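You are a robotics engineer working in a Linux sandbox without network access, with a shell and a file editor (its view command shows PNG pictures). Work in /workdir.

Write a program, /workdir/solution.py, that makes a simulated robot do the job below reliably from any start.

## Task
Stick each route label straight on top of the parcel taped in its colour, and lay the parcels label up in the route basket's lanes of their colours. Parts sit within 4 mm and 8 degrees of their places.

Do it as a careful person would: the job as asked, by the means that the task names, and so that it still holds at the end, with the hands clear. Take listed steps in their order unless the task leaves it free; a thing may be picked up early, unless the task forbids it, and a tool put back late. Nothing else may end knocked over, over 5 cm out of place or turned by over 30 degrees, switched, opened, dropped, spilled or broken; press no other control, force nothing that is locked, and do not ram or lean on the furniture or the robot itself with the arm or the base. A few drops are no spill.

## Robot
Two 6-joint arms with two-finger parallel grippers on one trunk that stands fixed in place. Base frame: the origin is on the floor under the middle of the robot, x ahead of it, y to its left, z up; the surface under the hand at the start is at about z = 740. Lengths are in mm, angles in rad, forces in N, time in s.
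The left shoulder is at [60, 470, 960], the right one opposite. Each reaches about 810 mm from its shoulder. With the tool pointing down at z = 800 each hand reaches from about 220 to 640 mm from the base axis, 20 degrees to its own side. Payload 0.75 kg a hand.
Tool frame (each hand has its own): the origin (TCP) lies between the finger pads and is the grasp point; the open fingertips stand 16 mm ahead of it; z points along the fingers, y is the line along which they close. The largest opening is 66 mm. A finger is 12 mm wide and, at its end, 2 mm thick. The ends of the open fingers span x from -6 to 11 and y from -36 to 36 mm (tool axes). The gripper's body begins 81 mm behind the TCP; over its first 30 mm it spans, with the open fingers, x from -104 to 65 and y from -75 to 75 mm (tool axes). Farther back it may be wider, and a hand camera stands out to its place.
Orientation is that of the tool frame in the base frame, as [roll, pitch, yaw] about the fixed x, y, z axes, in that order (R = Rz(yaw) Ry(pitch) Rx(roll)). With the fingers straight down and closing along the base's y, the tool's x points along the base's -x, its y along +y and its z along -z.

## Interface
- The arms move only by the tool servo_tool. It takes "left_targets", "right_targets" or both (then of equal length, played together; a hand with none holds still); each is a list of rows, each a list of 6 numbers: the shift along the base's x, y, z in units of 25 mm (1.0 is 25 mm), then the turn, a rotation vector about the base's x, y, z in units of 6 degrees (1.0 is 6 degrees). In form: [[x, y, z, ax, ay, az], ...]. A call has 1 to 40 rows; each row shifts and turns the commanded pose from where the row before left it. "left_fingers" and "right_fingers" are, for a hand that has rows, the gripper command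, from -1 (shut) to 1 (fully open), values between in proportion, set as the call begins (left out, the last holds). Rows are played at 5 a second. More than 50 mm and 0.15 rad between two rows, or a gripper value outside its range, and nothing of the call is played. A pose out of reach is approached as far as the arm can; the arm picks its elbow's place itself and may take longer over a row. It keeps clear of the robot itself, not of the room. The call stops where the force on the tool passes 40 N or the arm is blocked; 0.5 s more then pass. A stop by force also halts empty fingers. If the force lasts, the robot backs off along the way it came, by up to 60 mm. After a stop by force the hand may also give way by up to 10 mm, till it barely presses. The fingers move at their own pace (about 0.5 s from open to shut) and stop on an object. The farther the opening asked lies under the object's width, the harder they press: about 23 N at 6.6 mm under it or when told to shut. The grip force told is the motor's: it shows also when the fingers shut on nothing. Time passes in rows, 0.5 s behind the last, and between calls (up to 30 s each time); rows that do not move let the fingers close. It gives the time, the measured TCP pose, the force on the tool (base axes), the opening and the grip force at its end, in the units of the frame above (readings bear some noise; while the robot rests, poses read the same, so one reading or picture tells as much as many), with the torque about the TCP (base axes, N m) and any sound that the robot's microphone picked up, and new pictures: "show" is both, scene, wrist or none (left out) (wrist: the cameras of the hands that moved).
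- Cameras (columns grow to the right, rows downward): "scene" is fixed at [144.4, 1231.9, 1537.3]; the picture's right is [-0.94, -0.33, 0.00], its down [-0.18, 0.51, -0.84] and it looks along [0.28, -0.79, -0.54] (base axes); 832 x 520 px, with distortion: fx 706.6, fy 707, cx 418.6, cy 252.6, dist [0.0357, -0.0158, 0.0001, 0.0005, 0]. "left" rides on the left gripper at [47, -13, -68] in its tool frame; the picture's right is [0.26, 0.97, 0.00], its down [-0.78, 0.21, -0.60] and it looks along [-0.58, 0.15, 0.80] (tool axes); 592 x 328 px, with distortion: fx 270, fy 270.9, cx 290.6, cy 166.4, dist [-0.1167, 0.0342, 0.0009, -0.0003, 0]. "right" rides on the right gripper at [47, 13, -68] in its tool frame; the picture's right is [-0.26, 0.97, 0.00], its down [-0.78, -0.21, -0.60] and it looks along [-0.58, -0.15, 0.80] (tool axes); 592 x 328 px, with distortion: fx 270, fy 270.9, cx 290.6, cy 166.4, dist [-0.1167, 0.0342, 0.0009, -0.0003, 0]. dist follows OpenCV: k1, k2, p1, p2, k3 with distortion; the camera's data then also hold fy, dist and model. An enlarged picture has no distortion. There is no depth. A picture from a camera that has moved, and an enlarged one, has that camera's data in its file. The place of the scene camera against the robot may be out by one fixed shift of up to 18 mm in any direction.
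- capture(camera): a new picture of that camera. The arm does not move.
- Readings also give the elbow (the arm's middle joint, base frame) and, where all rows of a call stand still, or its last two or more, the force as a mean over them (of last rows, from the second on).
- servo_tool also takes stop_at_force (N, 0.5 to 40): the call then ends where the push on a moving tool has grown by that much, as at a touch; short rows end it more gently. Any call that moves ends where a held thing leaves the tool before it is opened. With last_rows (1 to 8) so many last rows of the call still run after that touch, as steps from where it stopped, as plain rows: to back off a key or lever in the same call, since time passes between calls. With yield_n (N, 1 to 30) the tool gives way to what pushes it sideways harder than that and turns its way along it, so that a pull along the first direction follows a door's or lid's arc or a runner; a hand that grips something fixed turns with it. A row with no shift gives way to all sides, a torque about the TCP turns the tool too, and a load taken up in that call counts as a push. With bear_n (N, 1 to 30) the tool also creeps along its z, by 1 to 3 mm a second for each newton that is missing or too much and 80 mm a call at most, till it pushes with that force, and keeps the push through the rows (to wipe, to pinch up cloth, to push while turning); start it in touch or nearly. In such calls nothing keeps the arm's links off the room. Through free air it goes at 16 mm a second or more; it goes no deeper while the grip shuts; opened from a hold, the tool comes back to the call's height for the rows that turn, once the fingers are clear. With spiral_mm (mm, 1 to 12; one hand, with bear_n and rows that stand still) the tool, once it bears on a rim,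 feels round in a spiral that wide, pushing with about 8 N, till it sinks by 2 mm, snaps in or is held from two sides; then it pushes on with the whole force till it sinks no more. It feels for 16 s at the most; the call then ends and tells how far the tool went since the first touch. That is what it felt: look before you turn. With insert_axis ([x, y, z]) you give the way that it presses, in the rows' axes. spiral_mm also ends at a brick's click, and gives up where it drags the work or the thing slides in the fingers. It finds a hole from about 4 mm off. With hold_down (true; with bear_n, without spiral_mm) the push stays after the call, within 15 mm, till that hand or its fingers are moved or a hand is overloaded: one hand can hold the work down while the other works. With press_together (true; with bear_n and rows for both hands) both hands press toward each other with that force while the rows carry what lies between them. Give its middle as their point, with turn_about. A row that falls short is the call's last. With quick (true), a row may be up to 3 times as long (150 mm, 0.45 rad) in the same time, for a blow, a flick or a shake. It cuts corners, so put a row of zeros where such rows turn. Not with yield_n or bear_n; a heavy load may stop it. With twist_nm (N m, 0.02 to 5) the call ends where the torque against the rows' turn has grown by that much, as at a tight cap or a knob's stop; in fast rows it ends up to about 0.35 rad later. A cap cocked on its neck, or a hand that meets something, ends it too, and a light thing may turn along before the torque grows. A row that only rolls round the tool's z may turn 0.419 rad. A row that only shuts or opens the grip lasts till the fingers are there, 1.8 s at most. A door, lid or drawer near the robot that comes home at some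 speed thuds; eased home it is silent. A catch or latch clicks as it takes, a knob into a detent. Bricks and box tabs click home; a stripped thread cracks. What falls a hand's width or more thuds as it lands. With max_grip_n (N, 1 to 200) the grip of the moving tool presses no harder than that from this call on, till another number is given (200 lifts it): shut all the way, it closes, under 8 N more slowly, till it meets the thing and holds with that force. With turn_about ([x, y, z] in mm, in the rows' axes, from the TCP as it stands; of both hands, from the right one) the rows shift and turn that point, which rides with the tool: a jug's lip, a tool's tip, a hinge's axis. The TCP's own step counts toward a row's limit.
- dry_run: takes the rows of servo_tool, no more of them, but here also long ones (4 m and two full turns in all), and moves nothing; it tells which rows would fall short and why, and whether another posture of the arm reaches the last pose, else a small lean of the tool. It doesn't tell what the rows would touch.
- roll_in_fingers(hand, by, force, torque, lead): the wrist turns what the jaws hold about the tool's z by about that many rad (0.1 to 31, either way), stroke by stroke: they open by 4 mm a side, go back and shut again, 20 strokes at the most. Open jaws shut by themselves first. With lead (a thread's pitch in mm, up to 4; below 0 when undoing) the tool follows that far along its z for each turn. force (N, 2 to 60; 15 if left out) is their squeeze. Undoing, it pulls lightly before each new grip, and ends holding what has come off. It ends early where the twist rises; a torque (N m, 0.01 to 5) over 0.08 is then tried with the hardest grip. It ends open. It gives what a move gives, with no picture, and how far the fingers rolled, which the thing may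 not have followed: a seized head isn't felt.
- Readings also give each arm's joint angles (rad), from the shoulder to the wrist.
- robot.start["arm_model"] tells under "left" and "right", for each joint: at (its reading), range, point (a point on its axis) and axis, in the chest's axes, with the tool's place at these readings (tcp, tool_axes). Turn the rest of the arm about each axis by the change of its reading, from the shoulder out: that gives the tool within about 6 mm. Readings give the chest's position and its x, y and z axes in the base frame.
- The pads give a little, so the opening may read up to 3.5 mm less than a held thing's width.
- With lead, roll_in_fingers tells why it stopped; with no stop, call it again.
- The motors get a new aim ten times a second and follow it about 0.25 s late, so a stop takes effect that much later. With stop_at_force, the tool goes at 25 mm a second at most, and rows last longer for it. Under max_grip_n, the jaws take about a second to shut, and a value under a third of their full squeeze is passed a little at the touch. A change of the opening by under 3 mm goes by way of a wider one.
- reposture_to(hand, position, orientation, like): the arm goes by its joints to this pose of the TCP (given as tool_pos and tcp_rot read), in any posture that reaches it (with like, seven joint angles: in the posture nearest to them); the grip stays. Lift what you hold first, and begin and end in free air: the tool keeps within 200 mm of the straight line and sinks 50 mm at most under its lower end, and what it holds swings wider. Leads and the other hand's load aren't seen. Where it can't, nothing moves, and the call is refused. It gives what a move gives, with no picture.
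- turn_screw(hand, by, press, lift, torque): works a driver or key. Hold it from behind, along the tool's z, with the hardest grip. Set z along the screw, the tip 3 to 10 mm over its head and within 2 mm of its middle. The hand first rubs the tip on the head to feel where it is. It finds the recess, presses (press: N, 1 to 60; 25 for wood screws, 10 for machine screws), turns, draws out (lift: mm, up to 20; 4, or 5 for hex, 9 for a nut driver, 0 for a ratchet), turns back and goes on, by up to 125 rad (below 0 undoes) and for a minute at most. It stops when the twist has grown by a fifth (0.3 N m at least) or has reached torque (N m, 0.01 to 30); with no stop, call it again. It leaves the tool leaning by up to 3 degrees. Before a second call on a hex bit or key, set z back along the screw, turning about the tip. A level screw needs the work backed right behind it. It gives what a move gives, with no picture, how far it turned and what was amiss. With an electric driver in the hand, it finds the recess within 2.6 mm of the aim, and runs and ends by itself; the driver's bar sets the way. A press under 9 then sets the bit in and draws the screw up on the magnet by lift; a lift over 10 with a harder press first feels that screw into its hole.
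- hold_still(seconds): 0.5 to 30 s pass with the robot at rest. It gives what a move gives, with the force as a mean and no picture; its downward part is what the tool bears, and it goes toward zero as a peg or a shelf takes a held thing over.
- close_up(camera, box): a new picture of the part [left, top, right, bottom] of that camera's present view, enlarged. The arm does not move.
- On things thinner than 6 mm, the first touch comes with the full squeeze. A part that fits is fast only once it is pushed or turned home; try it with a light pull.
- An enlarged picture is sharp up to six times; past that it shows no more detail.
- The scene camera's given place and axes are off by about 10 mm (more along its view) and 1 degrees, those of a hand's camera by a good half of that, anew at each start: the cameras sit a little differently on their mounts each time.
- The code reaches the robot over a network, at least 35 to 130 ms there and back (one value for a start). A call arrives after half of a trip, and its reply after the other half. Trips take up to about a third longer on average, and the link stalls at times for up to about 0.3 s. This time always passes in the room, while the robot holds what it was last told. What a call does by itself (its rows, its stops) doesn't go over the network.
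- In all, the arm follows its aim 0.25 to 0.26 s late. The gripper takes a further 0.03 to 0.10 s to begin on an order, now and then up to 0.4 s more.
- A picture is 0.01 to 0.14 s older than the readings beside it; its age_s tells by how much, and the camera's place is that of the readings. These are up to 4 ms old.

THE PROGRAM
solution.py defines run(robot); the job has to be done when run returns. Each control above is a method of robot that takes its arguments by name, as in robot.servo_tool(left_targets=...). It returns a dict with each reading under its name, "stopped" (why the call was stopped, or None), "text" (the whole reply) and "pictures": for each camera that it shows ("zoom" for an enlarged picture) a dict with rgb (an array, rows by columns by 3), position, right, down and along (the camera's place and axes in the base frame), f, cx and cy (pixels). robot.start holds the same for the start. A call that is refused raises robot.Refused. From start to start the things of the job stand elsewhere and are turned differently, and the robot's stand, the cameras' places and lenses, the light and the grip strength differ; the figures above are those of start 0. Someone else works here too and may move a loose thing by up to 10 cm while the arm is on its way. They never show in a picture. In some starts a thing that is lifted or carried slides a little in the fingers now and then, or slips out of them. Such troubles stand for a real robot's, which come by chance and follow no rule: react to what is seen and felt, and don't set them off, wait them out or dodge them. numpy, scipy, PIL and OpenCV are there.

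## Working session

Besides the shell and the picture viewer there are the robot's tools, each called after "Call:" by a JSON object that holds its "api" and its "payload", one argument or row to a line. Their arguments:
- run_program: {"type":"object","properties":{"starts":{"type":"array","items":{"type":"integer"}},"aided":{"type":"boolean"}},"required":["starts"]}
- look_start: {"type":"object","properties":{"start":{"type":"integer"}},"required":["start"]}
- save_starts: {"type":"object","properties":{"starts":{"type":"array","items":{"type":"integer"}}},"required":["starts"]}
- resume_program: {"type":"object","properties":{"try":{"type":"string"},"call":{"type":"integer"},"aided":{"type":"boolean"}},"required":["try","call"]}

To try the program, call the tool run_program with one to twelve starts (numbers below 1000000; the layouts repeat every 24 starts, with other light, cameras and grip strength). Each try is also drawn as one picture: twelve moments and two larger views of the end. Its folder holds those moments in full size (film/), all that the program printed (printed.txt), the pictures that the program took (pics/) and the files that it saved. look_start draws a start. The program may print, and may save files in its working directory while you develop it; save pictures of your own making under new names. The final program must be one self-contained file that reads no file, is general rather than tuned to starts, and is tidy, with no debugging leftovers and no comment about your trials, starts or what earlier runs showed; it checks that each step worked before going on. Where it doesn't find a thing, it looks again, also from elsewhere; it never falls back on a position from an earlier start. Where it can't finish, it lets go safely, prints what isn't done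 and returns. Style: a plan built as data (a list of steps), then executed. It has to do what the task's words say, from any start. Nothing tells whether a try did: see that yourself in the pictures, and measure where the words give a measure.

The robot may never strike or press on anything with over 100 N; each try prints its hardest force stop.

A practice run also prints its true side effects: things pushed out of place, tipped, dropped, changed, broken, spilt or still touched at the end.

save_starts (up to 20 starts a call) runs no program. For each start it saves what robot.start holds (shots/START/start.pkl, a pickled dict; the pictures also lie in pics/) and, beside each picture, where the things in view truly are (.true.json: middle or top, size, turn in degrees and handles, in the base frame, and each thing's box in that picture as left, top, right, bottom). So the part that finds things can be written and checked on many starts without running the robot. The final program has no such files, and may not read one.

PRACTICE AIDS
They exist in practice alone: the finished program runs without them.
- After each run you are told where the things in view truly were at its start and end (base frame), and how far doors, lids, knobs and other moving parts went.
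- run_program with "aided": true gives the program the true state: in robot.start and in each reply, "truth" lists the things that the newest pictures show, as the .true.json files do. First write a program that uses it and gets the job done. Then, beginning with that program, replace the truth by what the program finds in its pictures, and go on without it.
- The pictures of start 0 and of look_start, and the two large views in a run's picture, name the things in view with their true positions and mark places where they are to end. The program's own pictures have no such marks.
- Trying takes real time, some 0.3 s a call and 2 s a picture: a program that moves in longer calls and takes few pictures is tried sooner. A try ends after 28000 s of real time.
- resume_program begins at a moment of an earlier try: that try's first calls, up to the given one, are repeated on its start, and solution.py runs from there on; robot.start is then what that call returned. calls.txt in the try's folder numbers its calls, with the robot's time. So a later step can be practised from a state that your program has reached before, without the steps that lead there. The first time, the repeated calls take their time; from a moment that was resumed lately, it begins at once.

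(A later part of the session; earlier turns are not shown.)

```bash
cd /workdir; cat src/e_hands.py
```

```text
# ---------------------------------------------------------------- cameras and hands

class Trouble(Exception):
    """A step did not work out. The plan is taken up again at it, or so many steps back."""

    def __init__(self, reason, back=0):
        super().__init__(reason)
        self.back = back


class Eye:
    """A camera. error leads from its pose as read to its pose on the map of the bench."""

    def __init__(self, bench, name):
        self.bench, self.robot, self.name = bench, bench.robot, name
        self.error, self.lens = np.zeros(6), np.eye(4)
        self.doubt = np.array([10, 10, 10, 0.8, 0.8, 0.8])
        self.load = None

    @property
    def read(self):
        return frame(self.robot.start["pictures"]["scene"]["position"])

    @property
    def pose(self):
        return nudged(self.read, self.error)

    def view(self, part=None):
        """A new picture, or an enlarged part, placed on the map and with the arms masked out."""
        reply = (self.robot.capture(camera=self.name) if part is None
                 else self.robot.close_up(camera=self.name, box=part))
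        view = View(reply["pictures"][self.name if part is None else "zoom"])
        view.mount = self.lens @ inverse(self.read) @ view.pose
        view.pose, view.pivot, view.doubt = self.pose @ view.mount, self.pose[:3, 3], self.doubt
        for hand in self.bench.hands:
            for hull in hand.hulls(fingers_only=hand is self):
                view.hide(hull)
        return view

    def adopt(self, view):
        """Take over where a fitted picture says that the camera is."""
        self.error = between(self.read, view.pose @ inverse(view.mount))
        self.doubt = np.array([3, 3, 3, 0.2, 0.2, 0.2])


class Hand(Eye):
    """An arm with its gripper and camera. load is the thing it holds, at grasp in its frame."""
    LOST = np.array([14, 14, 10, 3, 3, 2.5])
    SURE = np.array([4, 4, 3, 1.2, 1.2, 1.2])
    LADEN = np.array([2, 2, 1.5, 0.3, 0.3, 0.4])

    def __init__(self, bench, name):
        super().__init__(bench, name)
        self.doubt, self.grasp, self.sure_at = self.LOST, np.eye(4), None
        self.errors = []             # poses as read, each with the error found there
        self.turning = np.zeros(7)    # the side to which each joint last turned

    def sense(self, what):
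        return self.bench.reading[f"{self.name}_{what}"]

    @property
    def read(self):
        pose = frame(self.sense("tool_pos"))
        pose[:3, :3] = Rotation.from_euler("xyz", self.sense("tcp_rot")).as_matrix()
        return pose

    @property
    def width(self):
        return self.sense("width")

    @property
    def joints(self):
        return np.array(self.sense("joint angles"))

    @property
    def has_parcel(self):
        return self.load is not None and self.load.name in PARCELS

    def hulls(self, fingers_only):
        """The convex parts of the hand and arm, as points on the map."""
        parts = [np.vstack([finger_section(self.width, side, back) for back in backs])
                 for side in (1, -1) for backs in ((0, 20, 45), (45, 55, 65, 75, 90))]
        if fingers_only:
            return [apply(self.pose, part) for part in parts]
        parts = [apply(self.pose, part) for part in parts + [solid_points(s, 80) for s in HAND_BODY]]
        joints = [shoulder(self.name) - 60 * UP, self.sense("elbow"), apply(self.pose, (0, 0, -200))]
        cube = solid_points(box((-38, 38), (-38, 38), (-38, 38)), 80)
        return parts + [np.vstack([cube + a, cube + b]) for a, b in zip(joints, joints[1:])]

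    def calibrate(self):
        """Find how the camera sits on the hand from where it sees the fingers."""
        view = self.view()
        view.hidden[:] = 0
        view.image = smoothed(np.dstack([view.rgb.max(-1)] * 3))   # the dark blue basket turns light
        mount, fits = inverse(self.lens) @ view.mount, []
        for depth in range(-12, 13, 4):
            fingers, trial = make_fingers(self.width), copy.copy(view)
            fingers.pose, trial.pose = shifted(inverse(mount), (0, 0, depth)), np.eye(4)
            search(trial, fingers, 18, [0], step=1.5)
            trial.pose, fingers.pose = inverse(fingers.pose), np.eye(4)
            trial.pivot, trial.doubt = trial.pose[:3, 3].copy(), np.array([30, 30, 30, 0.6, 0.6, 0.6])
            fit(trial, [fingers], reaches=(3, 2, 1.5, 1, 1))
            fits.append((fingers.found, fingers.match, trial.pose))
        _, match, pose = max(fits, key=lambda entry: entry[0])
        if match > 0.7:
            self.lens = pose @ inverse(mount)
        return match > 0.7

    def view(self, part=None):
        near = self.sure_at is not None and apart(self.sure_at, self.read) < 80
        self.doubt = self.LADEN if self.has_parcel else self.SURE if near else self.LOST
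        return super().view(part)

    def adopt(self, view):
        super().adopt(view)
        self.sure_at = self.read
        if not self.has_parcel:
            self.errors.append((self.sure_at, self.error))
        self.carry()

    def recall(self, goal):
        """Take the error that the hand had when it was nearest to a pose."""
        goal = nudged(goal, -self.error)
        if self.errors and apart(self.sure_at, goal) > 60:
            self.sure_at, self.error = min(self.errors[::-1], key=lambda entry: apart(entry[0], goal) // 25)

    def forget(self):
        """Fall back on the hand's usual error, and be unsure of it."""
        if self.errors:
            self.error = np.median([error for _, error in self.errors], axis=0)
        self.errors, self.sure_at = [], None
        self.carry()

    def carry(self):
        if self.load:
            self.load.pose = self.pose @ self.grasp

    def margin(self, pose, branch=1):
        """How far the joints stay from their limits at a pose of the map."""
        return joints_for(self.name, nudged(pose, -self.error), branch)[1]

    def body(self):
        """Points all over the hand and what it holds, in the tool frame."""
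        held = [apply(self.grasp, solid_points(solid)) for solid in self.load.solids] if self.load else []
        return np.vstack([hand_points(round(self.width)), *held])

    def servo(self, rows, **options):
        """Play rows of mm and degrees; tells whether they were cut short."""
        for first in range(0, len(rows), 40):
            targets = (np.array(rows[first:first + 40]) / (25, 25, 25, 6, 6, 6)).tolist()
            self.bench.reading = self.robot.servo_tool(**{f"{self.name}_targets": targets}, **options)
            self.carry()
            if self.bench.reading["stopped"]:
                return True
        return False

    def lead(self, joints):
        """How far the command has to run ahead of the tool to overcome the joints' friction."""
        pose = pose_for(self.name, joints)
        lever = np.linalg.norm(pose[:2, 3] - 100 * pose[:2, 2] - shoulder(self.name)[:2])
        friction = np.array([4, 0.023 * lever, 0, 7.5, 4, 3, 3.5]) / 1000
        return between(pose, pose_for(self.name, joints + friction * self.turning))

    def rows_along(self, poses, pace):
        """The rows that lead straight from each pose to the next, at pace mm a row."""
        def joints_at(pose, otherwise):
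            joints = joints_for(self.name, nudged(pose, -self.error), np.sign(self.joints[5]))[0]
            return otherwise if joints is None else joints

        rows, joints = [], joints_at(poses[0], self.joints)
        lead = self.lead(joints)
        for a, b in zip(poses, poses[1:]):
            step, count = between(a, b), int(apart(a, b) / pace) + 1
            for k in range(1, count + 1):
                following = joints_at(nudged(a, step * k / count), joints)
                self.turning = np.clip(self.turning + (following - joints) / 0.001, -1, 1)
                joints, before, lead = following, lead, self.lead(following)
                rows.append(step / count + lead - before)
        return np.array(rows)

    def move(self, *poses, pace=24.0, **options):
        """Go straight through the poses; tells whether it was cut short."""
        return self.servo(self.rows_along([self.pose, *poses], pace), **options)

    def follow(self, poses):
        """Step from pose to pose, each time making up for where the last step ended."""
        for a, b in zip(poses, poses[1:]):
            rows = self.rows_along([a, b], 3)
            self.servo(rows + 0.6 * np.clip(between(self.pose, a), -4, 4) / len(rows))

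    def reach(self, *poses, pace=24.0, within=2.0):
        """Move, then make up for what the soft joints fell short."""
        for attempt in range(3):
            stopped = self.move(*poses, pace=pace)
            poses, rest = poses[-1:], between(self.pose, poses[-1])
            allowed = 10 if pace < 20 else 25 if attempt else np.inf
            if stopped or np.linalg.norm(rest[:3]) > allowed:
                raise Trouble(f"the {self.name} hand was held up on its way")
            if np.linalg.norm(rest[:3]) < within and np.linalg.norm(rest[3:]) < within:
                return

    def settle(self, goal, within):
        """Hop sideways till the tool is over or under a pose. Each hop ends on the way down,
        so that the joints' friction is the same each time."""
        for _ in range(4):
            miss = between(self.pose, goal) * (1, 1, 0, 0, 0, 1)
            if np.linalg.norm(miss) < within:
                return
            there = nudged(self.pose, 0.65 * miss)
            self.move(shifted(there, UP * 15), there, pace=5)

    def rise(self, height, pace=12.0):
        self.move(shifted(self.pose, UP * height), pace=pace)

    def set_width(self, width, rows=3):
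        self.servo([np.zeros(6)] * rows, **{f"{self.name}_fingers": float(np.clip(width / 33 - 1, -1, 1))})

    def way_is_free(self, goal, branch):
        """Whether the straight way to a pose is clear of things and smooth for the joints."""
        step, joints, body = between(self.pose, goal), self.joints, self.body()
        if np.linalg.norm(step[3:]) > 150:
            return False
        count = int(apart(self.pose, goal) / 20) + 1
        obstacles = self.bench.obstacles(self.load)
        needed = min(20, *(clearance(apply(end, body), obstacles) - 1 for end in (self.pose, goal)))
        for k in range(1, count + 1):
            pose = nudged(self.pose, step * k / count)
            following, margin = joints_for(self.name, nudged(pose, -self.error), branch)
            if (margin < 0 or np.abs(following - joints).max() > 0.4
                    or clearance(apply(pose, body), obstacles) < needed):
                return False
            joints = following
        return True

    def raised(self, pose, above):
        """The pose, lifted till hand and load are that far above the tallest thing."""
        lowest = apply(pose, self.body())[:, 2].min()
        return shifted(pose, UP * max(0, TABLE + SIGN + above - lowest))

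    def drawn_in(self, pose, branch):
        """The pose, drawn toward the shoulder as far as it lies out of reach."""
        inward = unit((shoulder(self.name) - pose[:3, 3]) * (1, 1, 0))
        poses = (shifted(pose, inward * way) for way in range(0, 121, 5))
        return next((nearer for nearer in poses if self.margin(nearer, branch) > 0.02), pose)

    def travel(self, goal, branch=1, within=4.0):
        """Go to a pose: straight if the way is free, else over the top of everything."""
        free = self.way_is_free(self.drawn_in(goal, branch), branch)
        self.recall(goal)
        high, higher, goal = (self.drawn_in(pose, branch)
                              for pose in (self.raised(goal, 25), self.raised(goal, 60), goal))
        if not free:
            self.clear(25)
            if not self.way_is_free(high, branch):
                self.clear(60)
                self.reposture(higher, branch)
            if apart(high, goal) > 15:
                self.reach(high, within=15)
        self.reach(goal, within=within)

    def clear(self, above):
        """Rise till hand and load are that far above the tallest thing."""
        height = self.raised(self.pose, above)[2, 3] - self.pose[2, 3]
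        if height > 5:
            self.rise(height, pace=20)

    def reposture(self, pose, branch, splits=2):
        """Go to a pose by the joints, in stages if the robot finds no direct way."""
        joints = joints_for(self.name, nudged(pose, -self.error), branch)[0]
        if joints is None:
            raise Trouble(f"a place is out of the {self.name} hand's reach")
        goal, turning = pose_for(self.name, joints), np.sign(joints - self.joints)
        try:
            self.bench.reading = self.robot.reposture_to(
                hand=self.name, position=goal[:3, 3].tolist(), like=joints.tolist(),
                orientation=Rotation.from_matrix(goal[:3, :3]).as_euler("xyz").tolist())
        except self.robot.Refused:
            if not splits:
                raise
            middle = (joints + self.joints) / 2
            self.reposture(self.raised(pose_for(self.name, middle), 80), np.sign(middle[5]), splits - 1)
            self.reposture(pose, branch, splits - 1)
        self.turning = turning
        self.carry()


# ---------------------------------------------------------------- the map of the bench

ROBOT = Thing("robot", np.eye(4), solids=[box((-200, 188), (-700, 700), (600, 845)),
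                                          box((0, 120), (410, 530), (800, 1200)),
                                          box((0, 120), (-530, -410), (800, 1200))])
TILTS = [np.array(turn) for turn in itertools.product((0, -3, 3), repeat=3)]


class Bench:
    """Where everything is, kept up to date from the pictures."""

    def __init__(self, robot):
        self.robot, self.reading, self.things, self.anchored = robot, robot.start, {}, False
        self.missing, self.last_view = set(), None
        self.scene = Eye(self, "scene")
        self.hands = self.left, self.right = Hand(self, "left"), Hand(self, "right")

    def other(self, hand):
        return self.left if hand is self.right else self.right

    def standing(self):
        return [thing for thing in self.things.values() if all(thing is not hand.load for hand in self.hands)]

    def obstacles(self, *besides):
        """What a hand has to keep clear of. A leaflet leans behind the basket."""
        things = [ROBOT, *(thing for thing in self.standing() if thing not in besides)]
        if "basket" in self.things:
            behind = frame(self.things["basket"].at + (95, 0, 0), (0, 22, 0))
            things.append(Thing("leaflet", behind, solids=[box((0, 200), (-400, 300), (-50, 290))]))
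        return things

    def register(self, eye, view):
        """Fit the camera to the things of the map; gives those that are seen in their places,
        and those that are plainly not."""
        loads = [hand.load for hand in self.hands if hand.load]
        things = [thing for thing in self.standing()
                  if view.shows(view.project(thing.outline(view, loads)[0])[0]).sum() >= 15]
        trial, reaches = copy.copy(view), (5, 3.5, 2.5, 2, 2)
        if things and view.doubt[0] > 5:
            pivot = frame(view.pivot)
            together = Thing("all", pivot, [moved([t.edges], inverse(pivot) @ t.pose) for t in things])
            search(view, together, 40 if self.anchored else 60, TILTS if eye is not self.scene else [0], loads, step=5)
            trial.pose = pivot @ inverse(together.pose) @ view.pose
            trial.pivot = (trial.pose @ inverse(view.mount))[:3, 3]
            reaches = (12, 9, 7, *reaches)
        before = [thing.pose for thing in things]
        fit(trial, things, loads, reaches)
        for thing, pose in zip(things, before):
            thing.pose = pose
        seen = [thing for thing in things if thing.match > 0.5 and thing.found >= 12]
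        if sum(thing.found for thing in seen) < (35 if view.doubt[0] > 5 else 25):
            return [], []
        view.pose, view.pivot = trial.pose, trial.pivot
        fit(view, seen, loads + [thing for thing in things if thing not in seen], (3.5, 2.5, 2, 2))
        return seen, [thing for thing in things if thing.sought > 45 and thing.match < 0.3]

    def guesses(self, view, name):
        """Where a thing may be in a picture: about its last place first, then by its colour."""
        known = self.things.get(name)
        if known:
            for reach in (36, 120):
                yield [(known.guessed_at(known.pose), reach, np.arange(-3, 4) * (7.5 if name in PARCELS else 3))]
        if name in PARCELS:
            yield labelled_guesses(view, known) if known and known.covered else parcel_guesses(view, name)
        else:
            yield basket_guesses(view) if name == "basket" else dispenser_guesses(view)

    def look(self, eye, *names, part=None):
        """Take a picture and update the map from it; gives the named things that were not seen."""
        view = eye.view(part)
        if eye is not self.scene and eye.has_parcel:
            self.check_load(eye, view)
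        seen, absent = self.register(eye, view)
        if eye is self.scene:
            names = [*names, *(thing.name for thing in absent if thing.name not in names)]
        for name in names:
            if self.things.get(name) in seen:
                continue
            for guesses in self.guesses(view, name):
                thing = best_guess(view, guesses, seen)
                if thing:
                    self.things[name] = thing
                    seen.append(thing)
                    break
        if any(thing.doubt[0] > KNOWN[0] for thing in seen):
            fit(view, seen, [hand.load for hand in self.hands if hand.load])
        for thing in seen:
            thing.doubt = np.minimum(thing.doubt, KNOWN)
        if seen:
            eye.adopt(view)
        if len(seen) > 1 and eye is not self.scene and not self.anchored:
            self.anchor(-eye.error[:3] * (1, 1, 0), eye)
        self.last_view, self.last_seen = view, seen
        self.missing = (self.missing | set(names)) - {thing.name for thing in seen}
        return [name for name in names if self.things.get(name) not in seen]

    def remake(self, thing):
        """Put a new shape of a thing on the map."""
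        thing.doubt = KNOWN
        self.things[thing.name] = thing

    def anchor(self, shift, hand):
        """Shift the map, which came from the far scene camera, to where a hand finds things."""
        for thing in self.things.values():
            thing.pose = shifted(thing.pose, shift)
        for eye in (self.scene, hand):
            eye.error[:3] += shift
        for other in self.hands:
            other.errors = [(other.sure_at, other.error)] * (other is hand)
        self.anchored = True

    def see(self, eye, *names):
        """Look, and make sure that these things are about where the map has them."""
        before = [self.things[name].pose for name in names]
        anchored, missed = self.anchored, self.look(eye, *names)
        if missed:
            raise Trouble(f"the {eye.name} camera does not see the {missed[0]} where it was")
        for name, pose in zip(names, before):
            if anchored and np.linalg.norm(between(pose, self.things[name].pose)) > 18:
                raise Trouble(f"the {name} has been moved")
        return self.last_view

    def check_load(self, hand, view):
        """Measure how a parcel sits in the fingers."""
        parcel, still = copy.copy(hand.load), copy.copy(view)
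        still.doubt, parcel.doubt = np.zeros(6), np.array([5, 5, 4, 3, 3, 3.0])
        fit(still, [parcel])
        if parcel.match > 0.5:
            hand.grasp = inverse(hand.pose) @ parcel.pose
            hand.carry()
        return parcel.match > 0.5
```

```bash
cd /workdir; sed -n 1,300p src/f_job.py
```

```text
# ---------------------------------------------------------------- poses of the hands

PINCH_PITCH, PINCH_DEPTH = 38.0, 12.0   # the fingers' slope, and how far they go onto a tab
PRESS_AT, PRESS_LEAN = 28.0, -30.0      # where along a label it is first pressed, leaning away
HANGING, TOUCHING, FLAT = (10, 10, 8, 4, 4, 4), (6, 6, 1.5, 3, 6, 4), (8, 8, 0, 0, 0, 6)   # doubts about a label
ABOUT = planar(0, 0, 0, 180)            # a parcel end for end
SIDEWAYS = -1                           # the wrist's branch with the fingers closing up and down


def fingertips(at, heading=0.0, lean=0.0):
    return pointing(at, heading, lean) @ frame((0, 0, -TIP))


def pinching(at, swing, back=0.0):
    """The right tool in a label's frame, its fingertips at a point (or that far back from it),
    pointing along the label and down, swung about the closing line."""
    return (pointing(at, 0, 90 - PINCH_PITCH) @ frame(turn=(0, 0, 90)) @ frame(turn=(0, swing, 0))
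            @ frame((0, 0, -TIP - back)))


def at_tab(swing, back=0.0):
    return pinching((PINCH_DEPTH - LABEL[0] / 2, 0, 0), swing, back)


def hanging(slope, x):
    """A label sloping down toward its band, with the point x of its middle line at the origin."""
    return frame(turn=(0, slope, 0)) @ frame((-x, 0, 0))


def hovering(gap, slope):
    """A sloping label in its parcel's frame, the far end that far above its place."""
    return frame((LABEL[0] / 2 + 0.5, 0, gap)) @ hanging(slope, LABEL[0] / 2)


def laying(height, swing):
    """The right tool in a parcel's frame, that high above it, the label's far end in its place."""
    free = LABEL[0] - PINCH_DEPTH
    return pinching((LABEL[0] / 2 + 1.5 - np.sqrt(free ** 2 - height ** 2), 0, height), swing)


def misfit(pose):
    """How far a pose is from the origin, either way round: in mm, or in twos of degrees."""
    return max(np.hypot(pose[0, 3], pose[1, 3]), abs(wrap(yaw_of(pose), 180)) / 2)


Carry = collections.namedtuple("Carry", "cost hand grasp opening goal")


@functools.lru_cache(maxsize=None)
def grasps(depth):
    """Ways to hold a parcel across its width: the tool in its frame, and how awkward that is."""
    ways = [(lean + 0.7 * offset, planar(0, 0, 0, end) @ fingertips((-offset, 0, -depth), 0, lean)
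             @ frame(turn=(0, 0, flip)))
            for lean, offset, end, flip in itertools.product(range(0, 46, 5), (0, 15, 32), (0, 180), (0, 180))]
    return sorted(ways, key=lambda way: way[0])


MIDDLE = np.array([420, 120])   # where both hands reach well
ASIDE = {"left": pointing((60, 780, 1020), 90), "right": pointing((60, -780, 1020), -90)}
PARKED = {"left": pointing((330, 400, 980), 0), "right": planar(340, -300, 940, -5) @ pinching((0, 0, 0), 0)}
LOOKOUTS = {"left": [pointing((x, y, 990), heading, -10) for x, y, heading in
                     ((400, 330, -90), (540, 430, -90), (400, 380, 90), (500, 230, -90), (300, 250, -90))],
            "right": [pointing((x, y, 990), heading, -10) for x, y, heading in
                      ((520, -350, 90), (380, -330, 90), (500, -250, 90))]}


# ---------------------------------------------------------------- the job

class Job(Bench):
    def __init__(self, robot):
        super().__init__(robot)
        self.known_bench = None     # an outline that is sure to lie within the bench
        self.taken_from = None      # where the parcel in the hand stood
        self.swing = self.slot = 0  # how the right hand holds its label, and where it lay
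        self.station = None         # where the parcel that is being labelled should stand
        self.stuck = {}             # how each label lies on its parcel

    # ---- finding things

    def survey(self):
        """Calibrate the hands' cameras and find everything."""
        for hand in self.hands:
            if not hand.calibrate():
                hand.travel(LOOKOUTS[hand.name][0], within=10)
                if not hand.calibrate():
                    raise Trouble(f"the {hand.name} camera does not make out its fingers")
        self.find("basket", "dispenser", *PARCELS)
        self.left.travel(self.overlook(), within=10)
        self.see(self.left, "basket")
        self.things["basket"].doubt = FIRM
        corners = np.vstack([apply(thing.pose, solid_points(solid, 999))
                             for thing in self.things.values() for solid in thing.solids])
        self.known_bench = cv2.convexHull(corners[:, :2].astype(np.float32))

    def overlook(self):
        """A pose of the left hand from which it sees the basket's lanes and sign."""
        basket = self.things["basket"].at
        poses = [pointing(basket + (-back, 40, 220), 0, lean) for back, lean in
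                 ((0, -20), (30, -15), (50, -8), (70, 0), (100, 5), (130, 10))]
        return next((pose for pose in poses if self.left.margin(pose) > 0.15), poses[-1])

    def find(self, *names):
        """Look for things from one place after another till each has been seen."""
        for eye, part in self.viewpoints():
            names = self.look(eye, *names, part=part)
            if not names:
                return
        raise Trouble("not found: " + ", ".join(names))

    def viewpoints(self):
        yield self.scene, None
        free = [hand for hand in self.hands if not hand.load]
        for hand in self.hands:
            if hand in free:
                hand.travel(ASIDE[hand.name], within=10)
            else:
                self.park(hand)
        whole = View(self.robot.start["pictures"]["scene"])
        for y in (-150, 400, 120):
            corners = solid_points(box((280, 660), (y - 230, y + 230), (TABLE, TABLE + 80)), 999)
            pixels = whole.project(corners)[0].clip(0, whole.size)
            yield self.scene, np.r_[pixels.min(0), pixels.max(0)].astype(int).tolist()
        for hand in sorted(free, key=lambda hand: (hand is self.left) == ("dispenser" in self.missing)):
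            hand.set_width(OPEN, 1)
            for pose in LOOKOUTS[hand.name]:
                if hand.margin(pose) > 0.05:
                    hand.travel(pose, within=10)
                    yield hand, None
            hand.travel(ASIDE[hand.name], within=10)

    def park(self, hand):
        """Take a hand out of the other one's way."""
        if SIDE[hand.name] * hand.pose[1, 3] < 280:
            hand.travel(PARKED[hand.name], SIDEWAYS if hand is self.right else 1, within=15)

    def recover(self):
        """After trouble, lift both hands clear, put back what they carry, and look for
        whatever has been missed."""
        label = None if self.right.has_parcel else self.right.load
        if label and clearance(apply(self.left.pose, self.left.body()), [label]) < 50:
            self.right.move(shifted(self.right.pose, UP * 6), self.right.pose @ frame((0, 0, -75)), pace=10)
        for hand in self.hands:
            if hand.has_parcel and hand.width < 35:
                lost, hand.load = hand.load, None
                lost.pose = planar(*lost.at[:2], TABLE + PARCELS[lost.name][2], yaw_of(lost.pose))
                self.missing.add(lost.name)
            if not hand.load:
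                hand.rise(20)
            hand.clear(25)
            if hand.has_parcel:
                self.put(hand, lambda: self.taken_from)
            if not hand.load:
                hand.set_width(OPEN, 1)
            hand.forget()
        self.find(*self.missing)

    # ---- choosing how to go about it

    def lane(self, colour):
        return self.things["basket"].pose @ frame((0, lane_offset(colour), FLOOR + PARCELS[colour][2]))

    def label(self, colour):
        dispenser = self.things["dispenser"]
        return dispenser.pose @ frame((0, dispenser.slots[colour], 0))

    def strain(self, hand, pose, width, obstacles, room, branch=1):
        """How hard a pose is for a hand: 0 with room to spare, infinite if it cannot be taken."""
        margin = min(hand.margin(shifted(pose, UP * rise), branch) for rise in (0, 55))
        if margin < 0.03:
            return np.inf
        gap = clearance(apply(pose, hand_points(width)), obstacles) - room
        return np.inf if gap < 0 else 200 * max(0, 0.25 - margin) + 2 * max(0, 3 - gap)

    def best_carry(self, colour, start, goals, hands, grips):
        """The cheapest way to take a parcel to one of the (cost, goal)s, with the first of the
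        (depth, opening)s that has room."""
        obstacles, best = self.obstacles(self.things[colour]), Carry(np.inf, None, None, None, None)
        for rank, (depth, opening) in enumerate(grips):
            for (awkward, grasp), hand, (cost, goal) in itertools.product(grasps(depth), hands, goals):
                cost += awkward + 15 * (hand is self.right) + 20 * rank
                if cost < best.cost:
                    cost += self.strain(hand, start @ grasp, opening, obstacles, 2 * (opening == OPEN))
                if cost < best.cost:
                    cost += self.strain(hand, goal @ grasp, PARCELS[colour][1] + 4, obstacles, 0.5)
                if cost < best.cost:
                    best = Carry(cost, hand, grasp, opening, goal)
            if best.hand:
                break
        return best

    def best_fetch(self, colour, goal):
        return self.best_carry(colour, self.things[colour].pose, [(0, goal), (0, goal @ ABOUT)],
                               [hand for hand in self.hands if not hand.load], self.grips(colour, 22))

    def best_filing(self, colour, start):
        lane = self.lane(colour)
        return self.best_carry(colour, start, [(0, lane), (25, lane @ ABOUT)], [self.left], self.grips(colour, 17))

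    @staticmethod
    def grips(colour, deepest):
        """Depths and openings of the fingers at a parcel, for less and less room beside it."""
        narrow = PARCELS[colour][1] + 6
        return (deepest, OPEN), (12, OPEN), (14, narrow), (9, narrow)

    def best_swing(self, colour):
        """The swing at which the right hand gets at a label's tab most easily."""
        if colour not in self.things["dispenser"].slots:
            return self.swing
        obstacles = self.obstacles(self.things["dispenser"])
        return min((0, 10, 20, 30, -10, -20, 40), key=lambda swing: abs(swing) + self.strain(
            self.right, self.label(colour) @ at_tab(swing), 0, obstacles, 2, SIDEWAYS))

    def station_cost(self, colour, pose, swing):
        """How hard it is for both hands to label a parcel that stands at a pose."""
        parcel = self.things[colour]
        obstacles = self.obstacles(parcel)
        gap = clearance(apply(pose, solid_points(parcel.solids[0])), obstacles)
        cost = np.inf if gap < 12 else max(0, 30 - gap)
        for hand, tool, width, branch in (
                (self.right, laying(8, swing), 8, SIDEWAYS),
                (self.right, shifted(laying(14, swing), (-34, 0, 0)), 8, SIDEWAYS),
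                (self.left, fingertips((-35, 0, 0)), 0, 1),
                (self.left, fingertips((PRESS_AT, 0, 0), 0, PRESS_LEAN), 0, 1)):
            if cost < np.inf:
                cost += self.strain(hand, pose @ tool, width, obstacles, 5, branch)
        return cost

    def best_station(self, colour):
        """The cheapest (cost, pose) for labelling a parcel: where it stands, or a free place
        among the things, which is sure to be on the bench."""
        parcel, swing = self.things[colour], self.best_swing(colour)
        poses = [parcel.pose, parcel.pose @ ABOUT]
        places = [(x, y) for x in range(280, 520, 20) for y in range(-60, 280, 20)
                  if cv2.pointPolygonTest(self.known_bench, (x, y), True) > 40]
        poses += [planar(x, y, parcel.at[2], yaw) for x, y in places for yaw in range(0, 106, 15)]
        costs = [self.station_cost(colour, pose, swing) + 0.15 * abs(wrap(yaw_of(pose) - 35))
                 + 12 * (k > 1) for k, pose in enumerate(poses)]
        best = np.inf, None
        for k in np.argsort(costs)[:8]:
            if costs[k] < best[0]:
                cost = costs[k] + 0.3 * self.best_filing(colour, poses[k]).cost
                if k > 1:
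                    cost += 0.3 * self.best_fetch(colour, poses[k]).cost
                best = min(best, (cost, poses[k]), key=lambda entry: entry[0])
        return best

    def order(self):
        """The colours, low parcels first, so that the fingers have room beside those in the
        lanes, but each only once there is room to label it."""
        ahead, order = copy.copy(self), []
        ahead.things = dict(self.things)
        while len(order) < len(PARCELS):
            waiting = sorted((c for c in PARCELS if c not in order), key=lambda c: PARCELS[c][2])
            best = np.inf, waiting[0]
            for rank, colour in enumerate(waiting):
                if 15 * (rank + 1) < best[0]:
                    best = min(best, (ahead.best_station(colour)[0] + 15 * rank, colour), key=lambda e: e[0])
            order.append(best[1])
            ahead.things[best[1]] = make_parcel(best[1], self.lane(best[1]))
        return order

    # ---- moving parcels

    def pick(self, colour, carry):
        """Grip a parcel and lift it."""
        def gripping(height):
            return shifted(self.things[colour].pose @ carry.grasp, UP * height)

        hand, self.things[colour].doubt = carry.hand, KNOWN
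        hand.set_width(OPEN, 1)
        hand.travel(shifted(gripping(75), 25 * unit(gripping(0)[:3, 0] * (1, 1, 0))), within=8)
        self.see(hand, colour)
        hand.set_width(carry.opening, 1)
        for _ in range(3):
            hand.travel(gripping(32), within=3)
            self.see(hand, colour)
            if np.abs(between(hand.pose, gripping(0))[[0, 1, 5]]).max() < 5:
                break
        hand.settle(gripping(0), (carry.opening - PARCELS[colour][1]) / 5)
        hand.reach(gripping(0), pace=8, within=3.5)
        hand.set_width(0)
        if abs(hand.width - PARCELS[colour][1]) > 6:
            hand.set_width(carry.opening)
            raise Trouble(f"the fingers missed the {colour} parcel")
        hand.load, self.taken_from = self.things[colour], self.things[colour].pose
        hand.grasp = inverse(hand.pose) @ hand.load.pose
        hand.rise(30)
        self.feel_load(hand)

    def feel_load(self, hand):
        if hand.width < 35:
            raise Trouble(f"the {hand.load.name} parcel slipped out")

    def put(self, hand, goal, within=4.0):
        """Set the held parcel down at goal(), let go and rise."""
        def holding(height):
            return shifted(goal() @ inverse(hand.grasp), UP * height)

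        colour = hand.load.name
        hand.travel(holding(66))
```

```bash
cd /workdir; sed -n 300,600p src/f_job.py; cat src/g_run.py; cat dev/hook.py dev/x5.py
```

```text
        hand.travel(holding(66))
        self.feel_load(hand)
        for height in (52, 24, 10):
            hand.reach(holding(height), pace=12, within=3)
            self.feel_load(hand)
            self.look(hand)
        hand.settle(holding(0), 2.5)
        hand.move(holding(-3.5), pace=3)
        self.look(hand)
        hand.settle(holding(0), within)
        self.feel_load(hand)
        hand.load.pose = planar(*hand.load.at[:2], goal()[2, 3], yaw_of(hand.load.pose))
        hand.load.doubt, hand.load = 2 * KNOWN, None
        hand.set_width(PARCELS[colour][1] + 5)
        hand.rise(55, pace=10)
        hand.set_width(OPEN)
        self.see(hand, colour)

    def stroke(self, colour):
        """Draw a parcel by its top a little toward the middle of the bench, or toward more room."""
        def ease(way):
            gap = clearance(apply(parcel.pose, solid_points(parcel.solids[0])) + way, obstacles)
            return min(gap, 25) - 0.3 * np.linalg.norm(parcel.at[:2] + way[:2] - MIDDLE)

        def touching(height):
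            spot = apply(self.things[colour].pose, (along, 0, height)) - 0.3 * way
            return fingertips(spot, np.degrees(np.arctan2(*(spot - shoulder(hand.name))[1::-1])), lean)

        parcel = self.things[colour]
        obstacles, free = self.obstacles(parcel), [hand for hand in self.hands if not hand.load]
        way = max((planar(0, 0, 0, angle)[:3, 0] * 36 for angle in range(0, 360, 30)), key=ease)
        for lean, along, hand in itertools.product(range(0, 56, 5), (0, 25, -25), free):
            if self.strain(hand, touching(0), 0, obstacles, 3) < 30:
                break
        else:
            raise Trouble(f"the {colour} parcel is out of reach")
        self.park(self.other(hand))
        hand.set_width(OPEN, 1)
        hand.travel(touching(35) @ frame((0, 0, -15)))
        self.see(hand, colour)
        hand.set_width(0)
        hand.reach(touching(14), pace=8)
        hand.move(touching(-6 - lean / 10), pace=3)
        hand.move(shifted(hand.pose, way), pace=7)
        hand.rise(50)
        hand.set_width(OPEN)
        self.things[colour] = self.things[colour].guessed_at(shifted(self.things[colour].pose, 0.7 * way))
        if self.look(hand, colour):
            self.find(colour)

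    def fetch(self, colour):
        """Bring a parcel to a place where both hands can work on it."""
        self.find()
        for _ in range(8):
            _, station = self.best_station(colour)
            if station is not None:
                break
            self.stroke(colour)
        else:
            raise Trouble(f"there is no room to label the {colour} parcel")
        if not any(np.allclose(station, self.things[colour].pose @ end) for end in (np.eye(4), ABOUT)):
            carry = self.best_fetch(colour, station)
            self.park(self.other(carry.hand))
            self.pick(colour, carry)
            self.put(carry.hand, lambda: carry.goal)
        parcel = self.things[colour]
        if abs(wrap(yaw_of(parcel.pose) - yaw_of(station))) > 90:
            parcel.pose = parcel.pose @ ABOUT
        self.station = parcel.pose

    # ---- labelling

    def peel(self, colour):
        """Pinch a label's tab and peel it off the dispenser."""
        hand, swing = self.right, self.best_swing(colour)
        self.park(self.left)
        hand.set_width(33, 1)
        hand.travel(self.label(colour) @ at_tab(swing, 70), SIDEWAYS)
        self.see(hand, "dispenser")
        for back in (25, 0, 0):
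            hand.reach(self.label(colour) @ at_tab(swing, back), pace=10)
            self.see(hand, "dispenser")
            if np.linalg.norm(between(hand.pose, self.label(colour) @ at_tab(swing))[:3]) < 2.5:
                break
        hand.set_width(0)
        hand.rise(72, pace=8)
        dispenser, view = self.things["dispenser"], hand.view()
        if make_label(colour, self.label(colour)).has_its_colours(view):
            hand.set_width(33)
            raise Trouble(f"the {colour} label stayed on the dispenser")
        self.swing, self.slot = swing, dispenser.slots[colour]
        self.remake(make_dispenser(dispenser.pose, {c: y for c, y in dispenser.slots.items() if c != colour}))
        hand.load = make_label(colour, np.eye(4))
        hand.grasp = inverse(pinching((0, 0, 0), swing)) @ hanging(PINCH_PITCH + 3, PINCH_DEPTH - LABEL[0] / 2)
        hand.carry()

    def measure_label(self, view, colour, guess, doubt, flat_from=-LABEL[0] / 2):
        """The pose of a label in the frame of its parcel, in a picture whose camera is known."""
        parcel, view.doubt = self.things[colour], np.zeros(6)
        tab = frame((PINCH_DEPTH - LABEL[0] / 2, 0, 0))
        for turn in (0, 20, -20, 40, -40):
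            label = make_label(colour, parcel.pose @ guess @ tab @ planar(0, 0, 0, turn) @ inverse(tab), flat_from)
            search(view, label, 20, np.arange(-12, 13, 4), step=2)
            label.doubt = np.array(doubt, float)
            fit(view, [label], reaches=(5, 3.5, 3.5, 2.5, 2, 1.5, 1.5))
            if label.match > 0.5:
                break
        else:
            raise Trouble(f"the {colour} label is not to be seen at its parcel")
        fit(view, [parcel], [make_label(colour, label.pose)], (3.5, 2.5, 2, 2))
        if parcel.sought > 10 and parcel.match < 0.3:
            self.missing.add(colour)
            raise Trouble(f"the {colour} parcel is no longer under its label")
        return inverse(parcel.pose) @ label.pose

    def on(self, colour, pose):
        return self.things[colour].pose @ pose

    def hover(self, colour, gap, slope=PINCH_PITCH + 3, back=0.0):
        """The right tool, with the label's far end that far above and short of its place."""
        return self.on(colour, shifted(hovering(gap, slope), (-back, 0, 0))) @ inverse(self.right.grasp)

    def meet(self, colour):
        """Bring the label up to its parcel, and the left hand's camera over the far end."""
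        left, right = self.left, self.right
        self.park(left)
        right.travel(self.hover(colour, 40, back=60), SIDEWAYS, within=6)
        self.see(right, colour)
        left.set_width(OPEN, 1)
        left.travel(self.on(colour, fingertips((45, 0, 70), 0, PRESS_LEAN)), within=8)
        self.see(left, colour)
        left.reach(self.on(colour, fingertips((PRESS_AT, 0, 40), 0, PRESS_LEAN)), pace=15, within=4)
        self.see(left, colour)
        self.remake(make_parcel(colour, self.things[colour].pose, covered=True))
        right.reach(self.hover(colour, 20, back=30), self.hover(colour, 16), pace=12, within=4)

    def aim(self, colour):
        """Steer the label's far end to just above its place; gives the label's slope."""
        right = self.right
        for attempt in range(8):
            guess = inverse(self.things[colour].pose) @ right.pose @ right.grasp
            place = self.measure_label(self.left.view(), colour, guess, HANGING)
            right.grasp = inverse(right.pose) @ self.on(colour, place)
            slope = np.degrees(np.arcsin(-place[2, 0]))
            miss = between(place, hovering(6.5, slope))
            if attempt and (np.abs(miss) < np.array([2.5, 2, 2.8, 2.5, 2.5, 2]) * (1 + attempt / 10)).all():
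                return slope
            right.move(nudged(right.pose, 0.8 * between(right.pose, self.hover(colour, 6.5, slope))), pace=4)
        raise Trouble(f"the {colour} label does not come to its place")

    def end_miss(self, colour, chord):
        """How far a label's far end, which touches the parcel, lies from its place."""
        view, bent = self.left.view(), hovering(0, 1.5 * chord - PINCH_PITCH / 2)
        place = self.measure_label(view, colour, bent, TOUCHING, 8)
        end, goal = (apply(self.on(colour, pose), (LABEL[0] / 2, 0, 0)) for pose in (place, np.eye(4)))
        return view.onto_level([view.project(end)[0]], goal[2])[0] - goal

    def lay(self, colour, slope):
        """Touch the label's far end down and lower the rest on an arc about it. The end slides
        till the label lies nearly flat, and is steered for so long."""
        def on_arc(chord):
            now, first = np.radians([chord, slope])
            way = np.array([np.cos(first) - np.cos(now), 0, np.sin(now) - np.sin(first)])
            return shifted(start, (LABEL[0] - PINCH_DEPTH) * self.things[colour].pose[:3, :3] @ way)

        right, start = self.right, self.hover(colour, 0, slope)
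        right.follow([self.hover(colour, 6.5, slope), self.hover(colour, 2, slope), on_arc(slope - 4)])
        for before, chord in itertools.pairwise((slope - 4, 30, 26, 23, 20)):
            right.follow([on_arc(before), on_arc(chord)])
            miss = self.end_miss(colour, chord)
            start = shifted(start, (between(on_arc(chord), right.pose)[:3] - miss) * (1, 1, 0))
        right.follow([on_arc(chord) for chord in (20, 17.5, 15, 12.5, 10)])

    def release(self, colour):
        """Press the label's far end on, and draw the other hand's fingers off the tab."""
        left, right, axes = self.left, self.right, self.things[colour].pose[:3, :3]
        left.set_width(0)
        for height, pace in ((14, 8), (8, 4), (-4, 3)):
            left.move(self.on(colour, fingertips((PRESS_AT, 0, height), 0, PRESS_LEAN)), pace=pace)
        right.load = None
        right.set_width(8)
        right.move(*(shifted(right.pose, axes @ way) for way in ((-12, 0, 0), (-34, 0, 4))), pace=4)
        right.move(shifted(right.pose, axes @ (-40, 0, 40)))
        left.rise(50)

    def stick(self, colour):
        """Lay the label on its parcel and leave it there."""
        self.remake(make_parcel(colour, self.things[colour].pose))
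        if apart(self.things[colour].pose, self.station) > 25:
            self.fetch(colour)
        self.meet(colour)
        self.lay(colour, self.aim(colour))
        self.release(colour)
        self.stuck[colour] = np.eye(4)
        self.park(self.right)

    def view_label(self, colour, flat_from):
        """Measure from above how a label lies on its parcel."""
        self.left.set_width(OPEN, 1)
        self.left.travel(self.on(colour, fingertips((-12, 0, 45))))
        view, pose = self.see(self.left, colour), self.things[colour].pose
        if Thing("tape", pose, marks=[(colour, (x, 0, 0)) for x in (-20, -10, 0, 10)]).has_its_colours(view):
            self.right.set_width(0)
            self.right.load = make_label(colour, self.right.pose @ self.right.grasp)
            raise Trouble(f"the {colour} label has stayed on the fingers", back=1)
        self.stuck[colour] = self.measure_label(view, colour, self.stuck[colour], FLAT, flat_from)
        self.remake(make_parcel(colour, self.things[colour].pose, True, self.stuck[colour]))

    def smooth(self, colour):
        """Dab the label down from end to end, along its middle and along its sides."""
        for opening in (0, 26):
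            self.view_label(colour, 0)
            self.left.set_width(opening)
            dabs = [self.on(colour, self.stuck[colour]) @ fingertips((x, 0, z))
                    for x in np.linspace(30, -35, 7) for z in (14, 14, 4, -5.5, -5.5, 14, 14)]
            self.left.reach(dabs[0], pace=15, within=3)
            self.left.move(*dabs)
        self.view_label(colour, -LABEL[0] / 2)

    # ---- filing

    def off_lane(self, colour):
        return misfit(inverse(self.lane(colour)) @ self.things[colour].pose)

    def file(self, colour, slacks=(2.3, 2.6, 3.0, TOLERANCE)):
        """Lay a labelled parcel in the middle of its lane. Each further go allows more slack."""
        for go, slack in enumerate(slacks, 1):
            if self.off_lane(colour) < slack:
                break
            carry = self.best_filing(colour, self.things[colour].pose)
            if carry.hand is None and self.off_lane(colour) > 20:
                self.fetch(colour)
                self.park(self.right)
                carry = self.best_filing(colour, self.things[colour].pose)
            if carry.hand is None or go == len(slacks):
                if self.off_lane(colour) < TOLERANCE:
                    break
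                raise Trouble(f"the {colour} parcel cannot be brought to the middle of its lane")
            way = inverse(self.lane(colour)) @ carry.goal
            if self.off_lane(colour) > 20:
                carry.hand.set_width(OPEN, 1)
                for height in (85, 45):
                    carry.hand.travel(shifted(self.lane(colour) @ way @ carry.grasp, UP * height))
                    self.see(carry.hand, "basket")
            self.pick(colour, carry)
            self.put(carry.hand, lambda: self.lane(colour) @ way, within=1.1)
        self.things[colour].doubt = FIRM

    def inspect(self, colour):
        """Look at a filed parcel once more, and set it right if it has shifted."""
        carry = self.best_filing(colour, self.lane(colour))
        self.left.travel(shifted(carry.goal @ carry.grasp, UP * 70) if carry.hand else self.overlook())
        self.things[colour].doubt = 2 * KNOWN
        self.see(self.left, colour)
        self.file(colour, (3.0, 3.0, TOLERANCE))

    # ---- leaving off

    def let_go(self):
        """Put back whatever the hands hold."""
        self.recover()
        if self.right.load:
            slot = self.things["dispenser"].pose @ frame((0, self.slot, 0))
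            self.park(self.left)
            self.right.travel(shifted(slot @ at_tab(self.swing), UP * 72), SIDEWAYS)
            self.right.move(slot @ at_tab(self.swing), pace=6)
            self.right.load = None
            self.right.set_width(20)
            self.right.move(slot @ at_tab(self.swing, 50), pace=6)

    def retire(self):
        for hand in self.hands:
            hand.clear(100)
# ---------------------------------------------------------------- the plan

ATTEMPTS = 4
PER_PARCEL = ("fetch", "peel", "stick", "smooth", "file")


def execute(job, plan):
    """Work through (step, *arguments)s, trying again after trouble; gives the reason if a step
    never works."""
    troubles, at, reason = collections.Counter(), 0, None
    while at < len(plan):
        step, *arguments = plan[at]
        try:
            if reason:
                job.recover()
            getattr(job, step)(*arguments)
            at, reason = at + 1, None
        except (Trouble, job.robot.Refused) as trouble:
            reason = f"{step}: {trouble}"
            troubles[step] += 1
            if troubles[step] == ATTEMPTS:
                return reason
            at -= getattr(trouble, "back", 0)
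    return None


def run(robot):
    job, undone = Job(robot), {}
    reason = execute(job, [("survey",)])
    if reason:
        print(f"No parcel is done ({reason}).")
        return
    colours = job.order()
    plan = [(colour, [(step, colour) for step in PER_PARCEL]) for colour in colours]
    plan += [(colour, [("inspect", colour)]) for colour in colours]
    for colour, steps in plan:
        reason = colour not in undone and execute(job, steps)
        if reason:
            undone[colour] = reason
            execute(job, [("let_go",)])
            if STOP_EARLY: break
    execute(job, [("retire",)])
    for colour, place in job.stuck.items():
        if misfit(place) > TOLERANCE:
            undone.setdefault(colour, "its label is not straight on its middle")
    for colour, reason in undone.items():
        print(f"The {colour} parcel is not done ({reason}).")


# ======================= dev hook
import pickle, time, traceback
np.set_printoptions(precision=1, suppress=True, linewidth=200)
LOG=[]; TRUTH={}; NPIC=[0]
def draw(view,things,k=1.5,gamma=.75,reach=2):
    im=cv2.resize(view.rgb,None,fx=k,fy=k,interpolation=cv2.INTER_CUBIC); im=np.uint8(255*(im/255)**gamma)
    cs,_=cv2.findContours(view.hidden,cv2.RETR_LIST,cv2.CHAIN_APPROX_SIMPLE); cv2.drawContours(im,[np.int32(c*k) for c in cs],-1,(0,255,255),1)
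    for t in things:
        P,ac,_,sc,off=find_edges(view,t,things,reach)
        if not len(P): continue
        for u,o,s in zip(view.project(P)[0],off,sc):
            c=(255,0,0) if np.isnan(o) else (0,255,0) if abs(o)<2.5*np.hypot(.35,.5/s) else (255,0,255)
            cv2.circle(im,tuple(np.int32(((u+.5)*k-.5)*16)),16,c,-1,cv2.LINE_AA,4)
    return im
class Spy:
    def __init__(s,r): s.r=r; s.start=r.start; s.Refused=r.Refused; s.note(r.start); s.n=0
    def note(s,rep):
        for t in rep.get('truth') or []: TRUTH[t['name']]=t
    def __getattr__(s,n):
        f=getattr(s.r,n)
        def g(**k):
            rep=f(**k); s.note(rep); s.n+=1; s.last=rep
            if rep.get('stopped'): print('   [stop]',s.n,rep['stopped'][:150])
            return rep
        return g
def tp(name):
    n={'basket':'route basket','dispenser':'label dispenser'}.get(name,name+'-taped parcel' if name in PARCELS else name)
    t=TRUTH.get(n)
    if t is None: return None
    T=planar(*t['centre'],t['yaw']+90)
    return T@frame((-35,0,0)) if name=='dispenser' else T
_view=Eye.view; NV=[0]; _DUMP=open('looks.pkl','wb')
def view_(self,part=None):
    v=_view(self,part); NV[0]+=1; b=self.bench
    td=lambda t: None if t is None else {k:(x.astype(np.float32) if k=='edges' else x) for k,x in t.__dict__.items()}
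    import zlib
    pickle.dump(zlib.compress(pickle.dumps(dict(n=NV[0],L=NPIC[0]+1,eye=self.name,part=part,view={k:x for k,x in v.__dict__.items() if k not in('rgb','image')},
        things={n:td(t) for n,t in b.things.items()},anchored=b.anchored,reading={k:x for k,x in b.reading.items() if k not in('pictures','truth','text')},truth=dict(TRUTH),
        eyes={e.name:dict(error=e.error,lens=e.lens,doubt=e.doubt,grasp=getattr(e,'grasp',None),sure_at=getattr(e,'sure_at',None),errors=getattr(e,'errors',None),turning=getattr(e,'turning',None),load=td(e.load)) for e in (b.scene,*b.hands)},job={k:getattr(b,k) for k in ('stuck','swing','known_bench','missing','taken_from','station','slot')},scene_at=b.robot.start['pictures']['scene']['position']))),_DUMP); _DUMP.flush()
    return v
Eye.view=view_
_look=Bench.look
def look(self,eye,*names,**k):
    e0=eye.error.copy(); r=_look(self,eye,*names,**k); v=self.last_view; NPIC[0]+=1
    ts=list(self.things.values())+[h.load for h in self.hands if h.load and h.load.name not in PARCELS and 0]
    cv2.imwrite(f'L{NPIC[0]:03d}_{eye.name}.jpg',draw(v,ts,k=1.5 if eye.name!='scene' else 1.1)[...,::-1])
    print(f' L{NPIC[0]} c{self.robot.n} {eye.name} missed {r} err {eye.error}',' '.join(f'{t.name[:3]}:{t.found}/{t.sought}~{t.match:.2f}' for t in ts if t.name in names or t in self.last_seen))
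    return r
Bench.look=look
def report(job):
    out=[]
    for n,t in job.things.items():
        T=tp(n)
        if T is not None: d=t.at-T[:3,3]; out.append(f'{n[:3]}({d[0]:.0f},{d[1]:.0f},{wrap(yaw_of(t.pose)-yaw_of(T),180 if n in PARCELS else 360):.1f})')
    print(' map-truth',' '.join(out))
_ml=Job.measure_label; _mk=make_label; LAST=[None]
def make_label(*a,**k): LAST.append(_mk(*a,**k)); return LAST[-1]
def ml(self,view,colour,*a):
    LAST.clear()
    if view is not self.last_view: NPIC[0]+=1; print(f' L{NPIC[0]} c{self.robot.n}',end='')
    try:
        p=_ml(self,view,colour,*a); t=self.things[colour]; print(f'   label on parcel {p[:2,3]} {yaw_of(p):.1f} m{LAST[0].found}/{LAST[0].sought} p{t.found}/{t.sought}',end=' '); return p
    finally:
        if LAST: cv2.imwrite(f'L{NPIC[0]:03d}_label.jpg',draw(view,[LAST[0],self.things[colour]])[...,::-1])
        print('true',rel_label(colour))
Job.measure_label=ml
STOP_EARLY=True
def rel_label(c):
    a,b=tp(c),tp(c+' route label')
    if a is None or b is None: return None
    p=inverse(a)@b
    if abs(yaw_of(p))>90: p=planar(0,0,0,180)@p
    return np.r_[p[:2,3],p[2,3]-PARCELS[c][2]/2,yaw_of(p)]
def rel_lane(c):
    a,b=tp('basket'),tp(c)
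    if a is None or b is None: return None
    p=inverse(a)@b; return np.r_[p[0,3],p[1,3]-lane_offset(c),b[2,3]-TABLE-PARCELS[c][2]/2,yaw_of(p)]
import builtins,sys
_LOGF=open('log.txt','w')
def print(*a,**k): builtins.print(*a,**k,file=_LOGF,flush=True)
def say(*a): print(*a); builtins.print(*a)

def traced(name):
    f=getattr(Job,name)
    def g(self,*a):
        print('==',name,*a,'t',self.reading['time'],'c',self.robot.n,'wall',round(time.time()-T0))
        try: r=f(self,*a)
        except Exception as e: print('!!',name,*a,repr(e),'' if isinstance(e,Trouble) else traceback.format_exc()); TROUBLES.append(f'{name} {a} L{NPIC[0]}: {e}'[:150]); raise
        if name=='file': print('RESULT',a[0],'label',rel_label(a[0]),'lane',rel_lane(a[0]),'own',between(self.lane(a[0]),self.things[a[0]].pose)[:2]@self.lane(a[0])[:2,:2])
        if name=='survey': report(self)
        if name=='order': print(r)
        return r
    g.__name__=name; g.__doc__=f.__doc__; setattr(Job,name,g)
T0=time.time(); TROUBLES=[]
for _n in ('survey','order','fetch','stroke','peel','stick','smooth','file','recover','inspect','let_go','retire'):
    if hasattr(Job,_n): traced(_n)
_servo=Hand.servo
def servo_(self,rows,**k):
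    r=_servo(self,rows,**k)
    for l in self.bench.reading['text'].replace('; ','\n').split('\n'):
        if 'out of reach' in l: print('   [short]',self.robot.n,l[:260]); break
    return r
Hand.servo=servo_
_follow=Hand.follow
def follow_(self,poses): _follow(self,poses); print('      follow',between(poses[-1],self.pose))
Hand.follow=follow_
_em=Job.end_miss
def em_(self,c,chord): r=_em(self,c,chord); print('      end_miss',chord,r@self.things[c].pose[:3,:3]); return r
Job.end_miss=em_
_settle=Hand.settle
def settle_(self,g,w):
    a=between(g,self.pose); n=self.robot.n; _settle(self,g,w); print('      settle',w,a[[0,1,2,5]],'->',between(g,self.pose)[[0,1,2,5]],self.robot.n-n,'F',self.sense('wrist_force'))
Hand.settle=settle_
_run=run
def brief(c):
    a,b=rel_label(c),rel_lane(c)
    return c[:3]+('' if a is None or abs(a).max()>40 else ' L%.0f,%.0f,%.0f'%tuple(a[[0,1,3]]))+('' if b is None or abs(b[:2]).max()>40 else ' P%.0f,%.0f,%.0f'%(*b[:2],wrap(b[3],180)))
def run(robot):
    try: _run(Spy(robot))
    except Exception: print(traceback.format_exc()); say(traceback.format_exc()[-400:])
    for t in TROUBLES[:5]: say(t)
    say('wall',round(time.time()-T0),*map(brief,PARCELS))
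```

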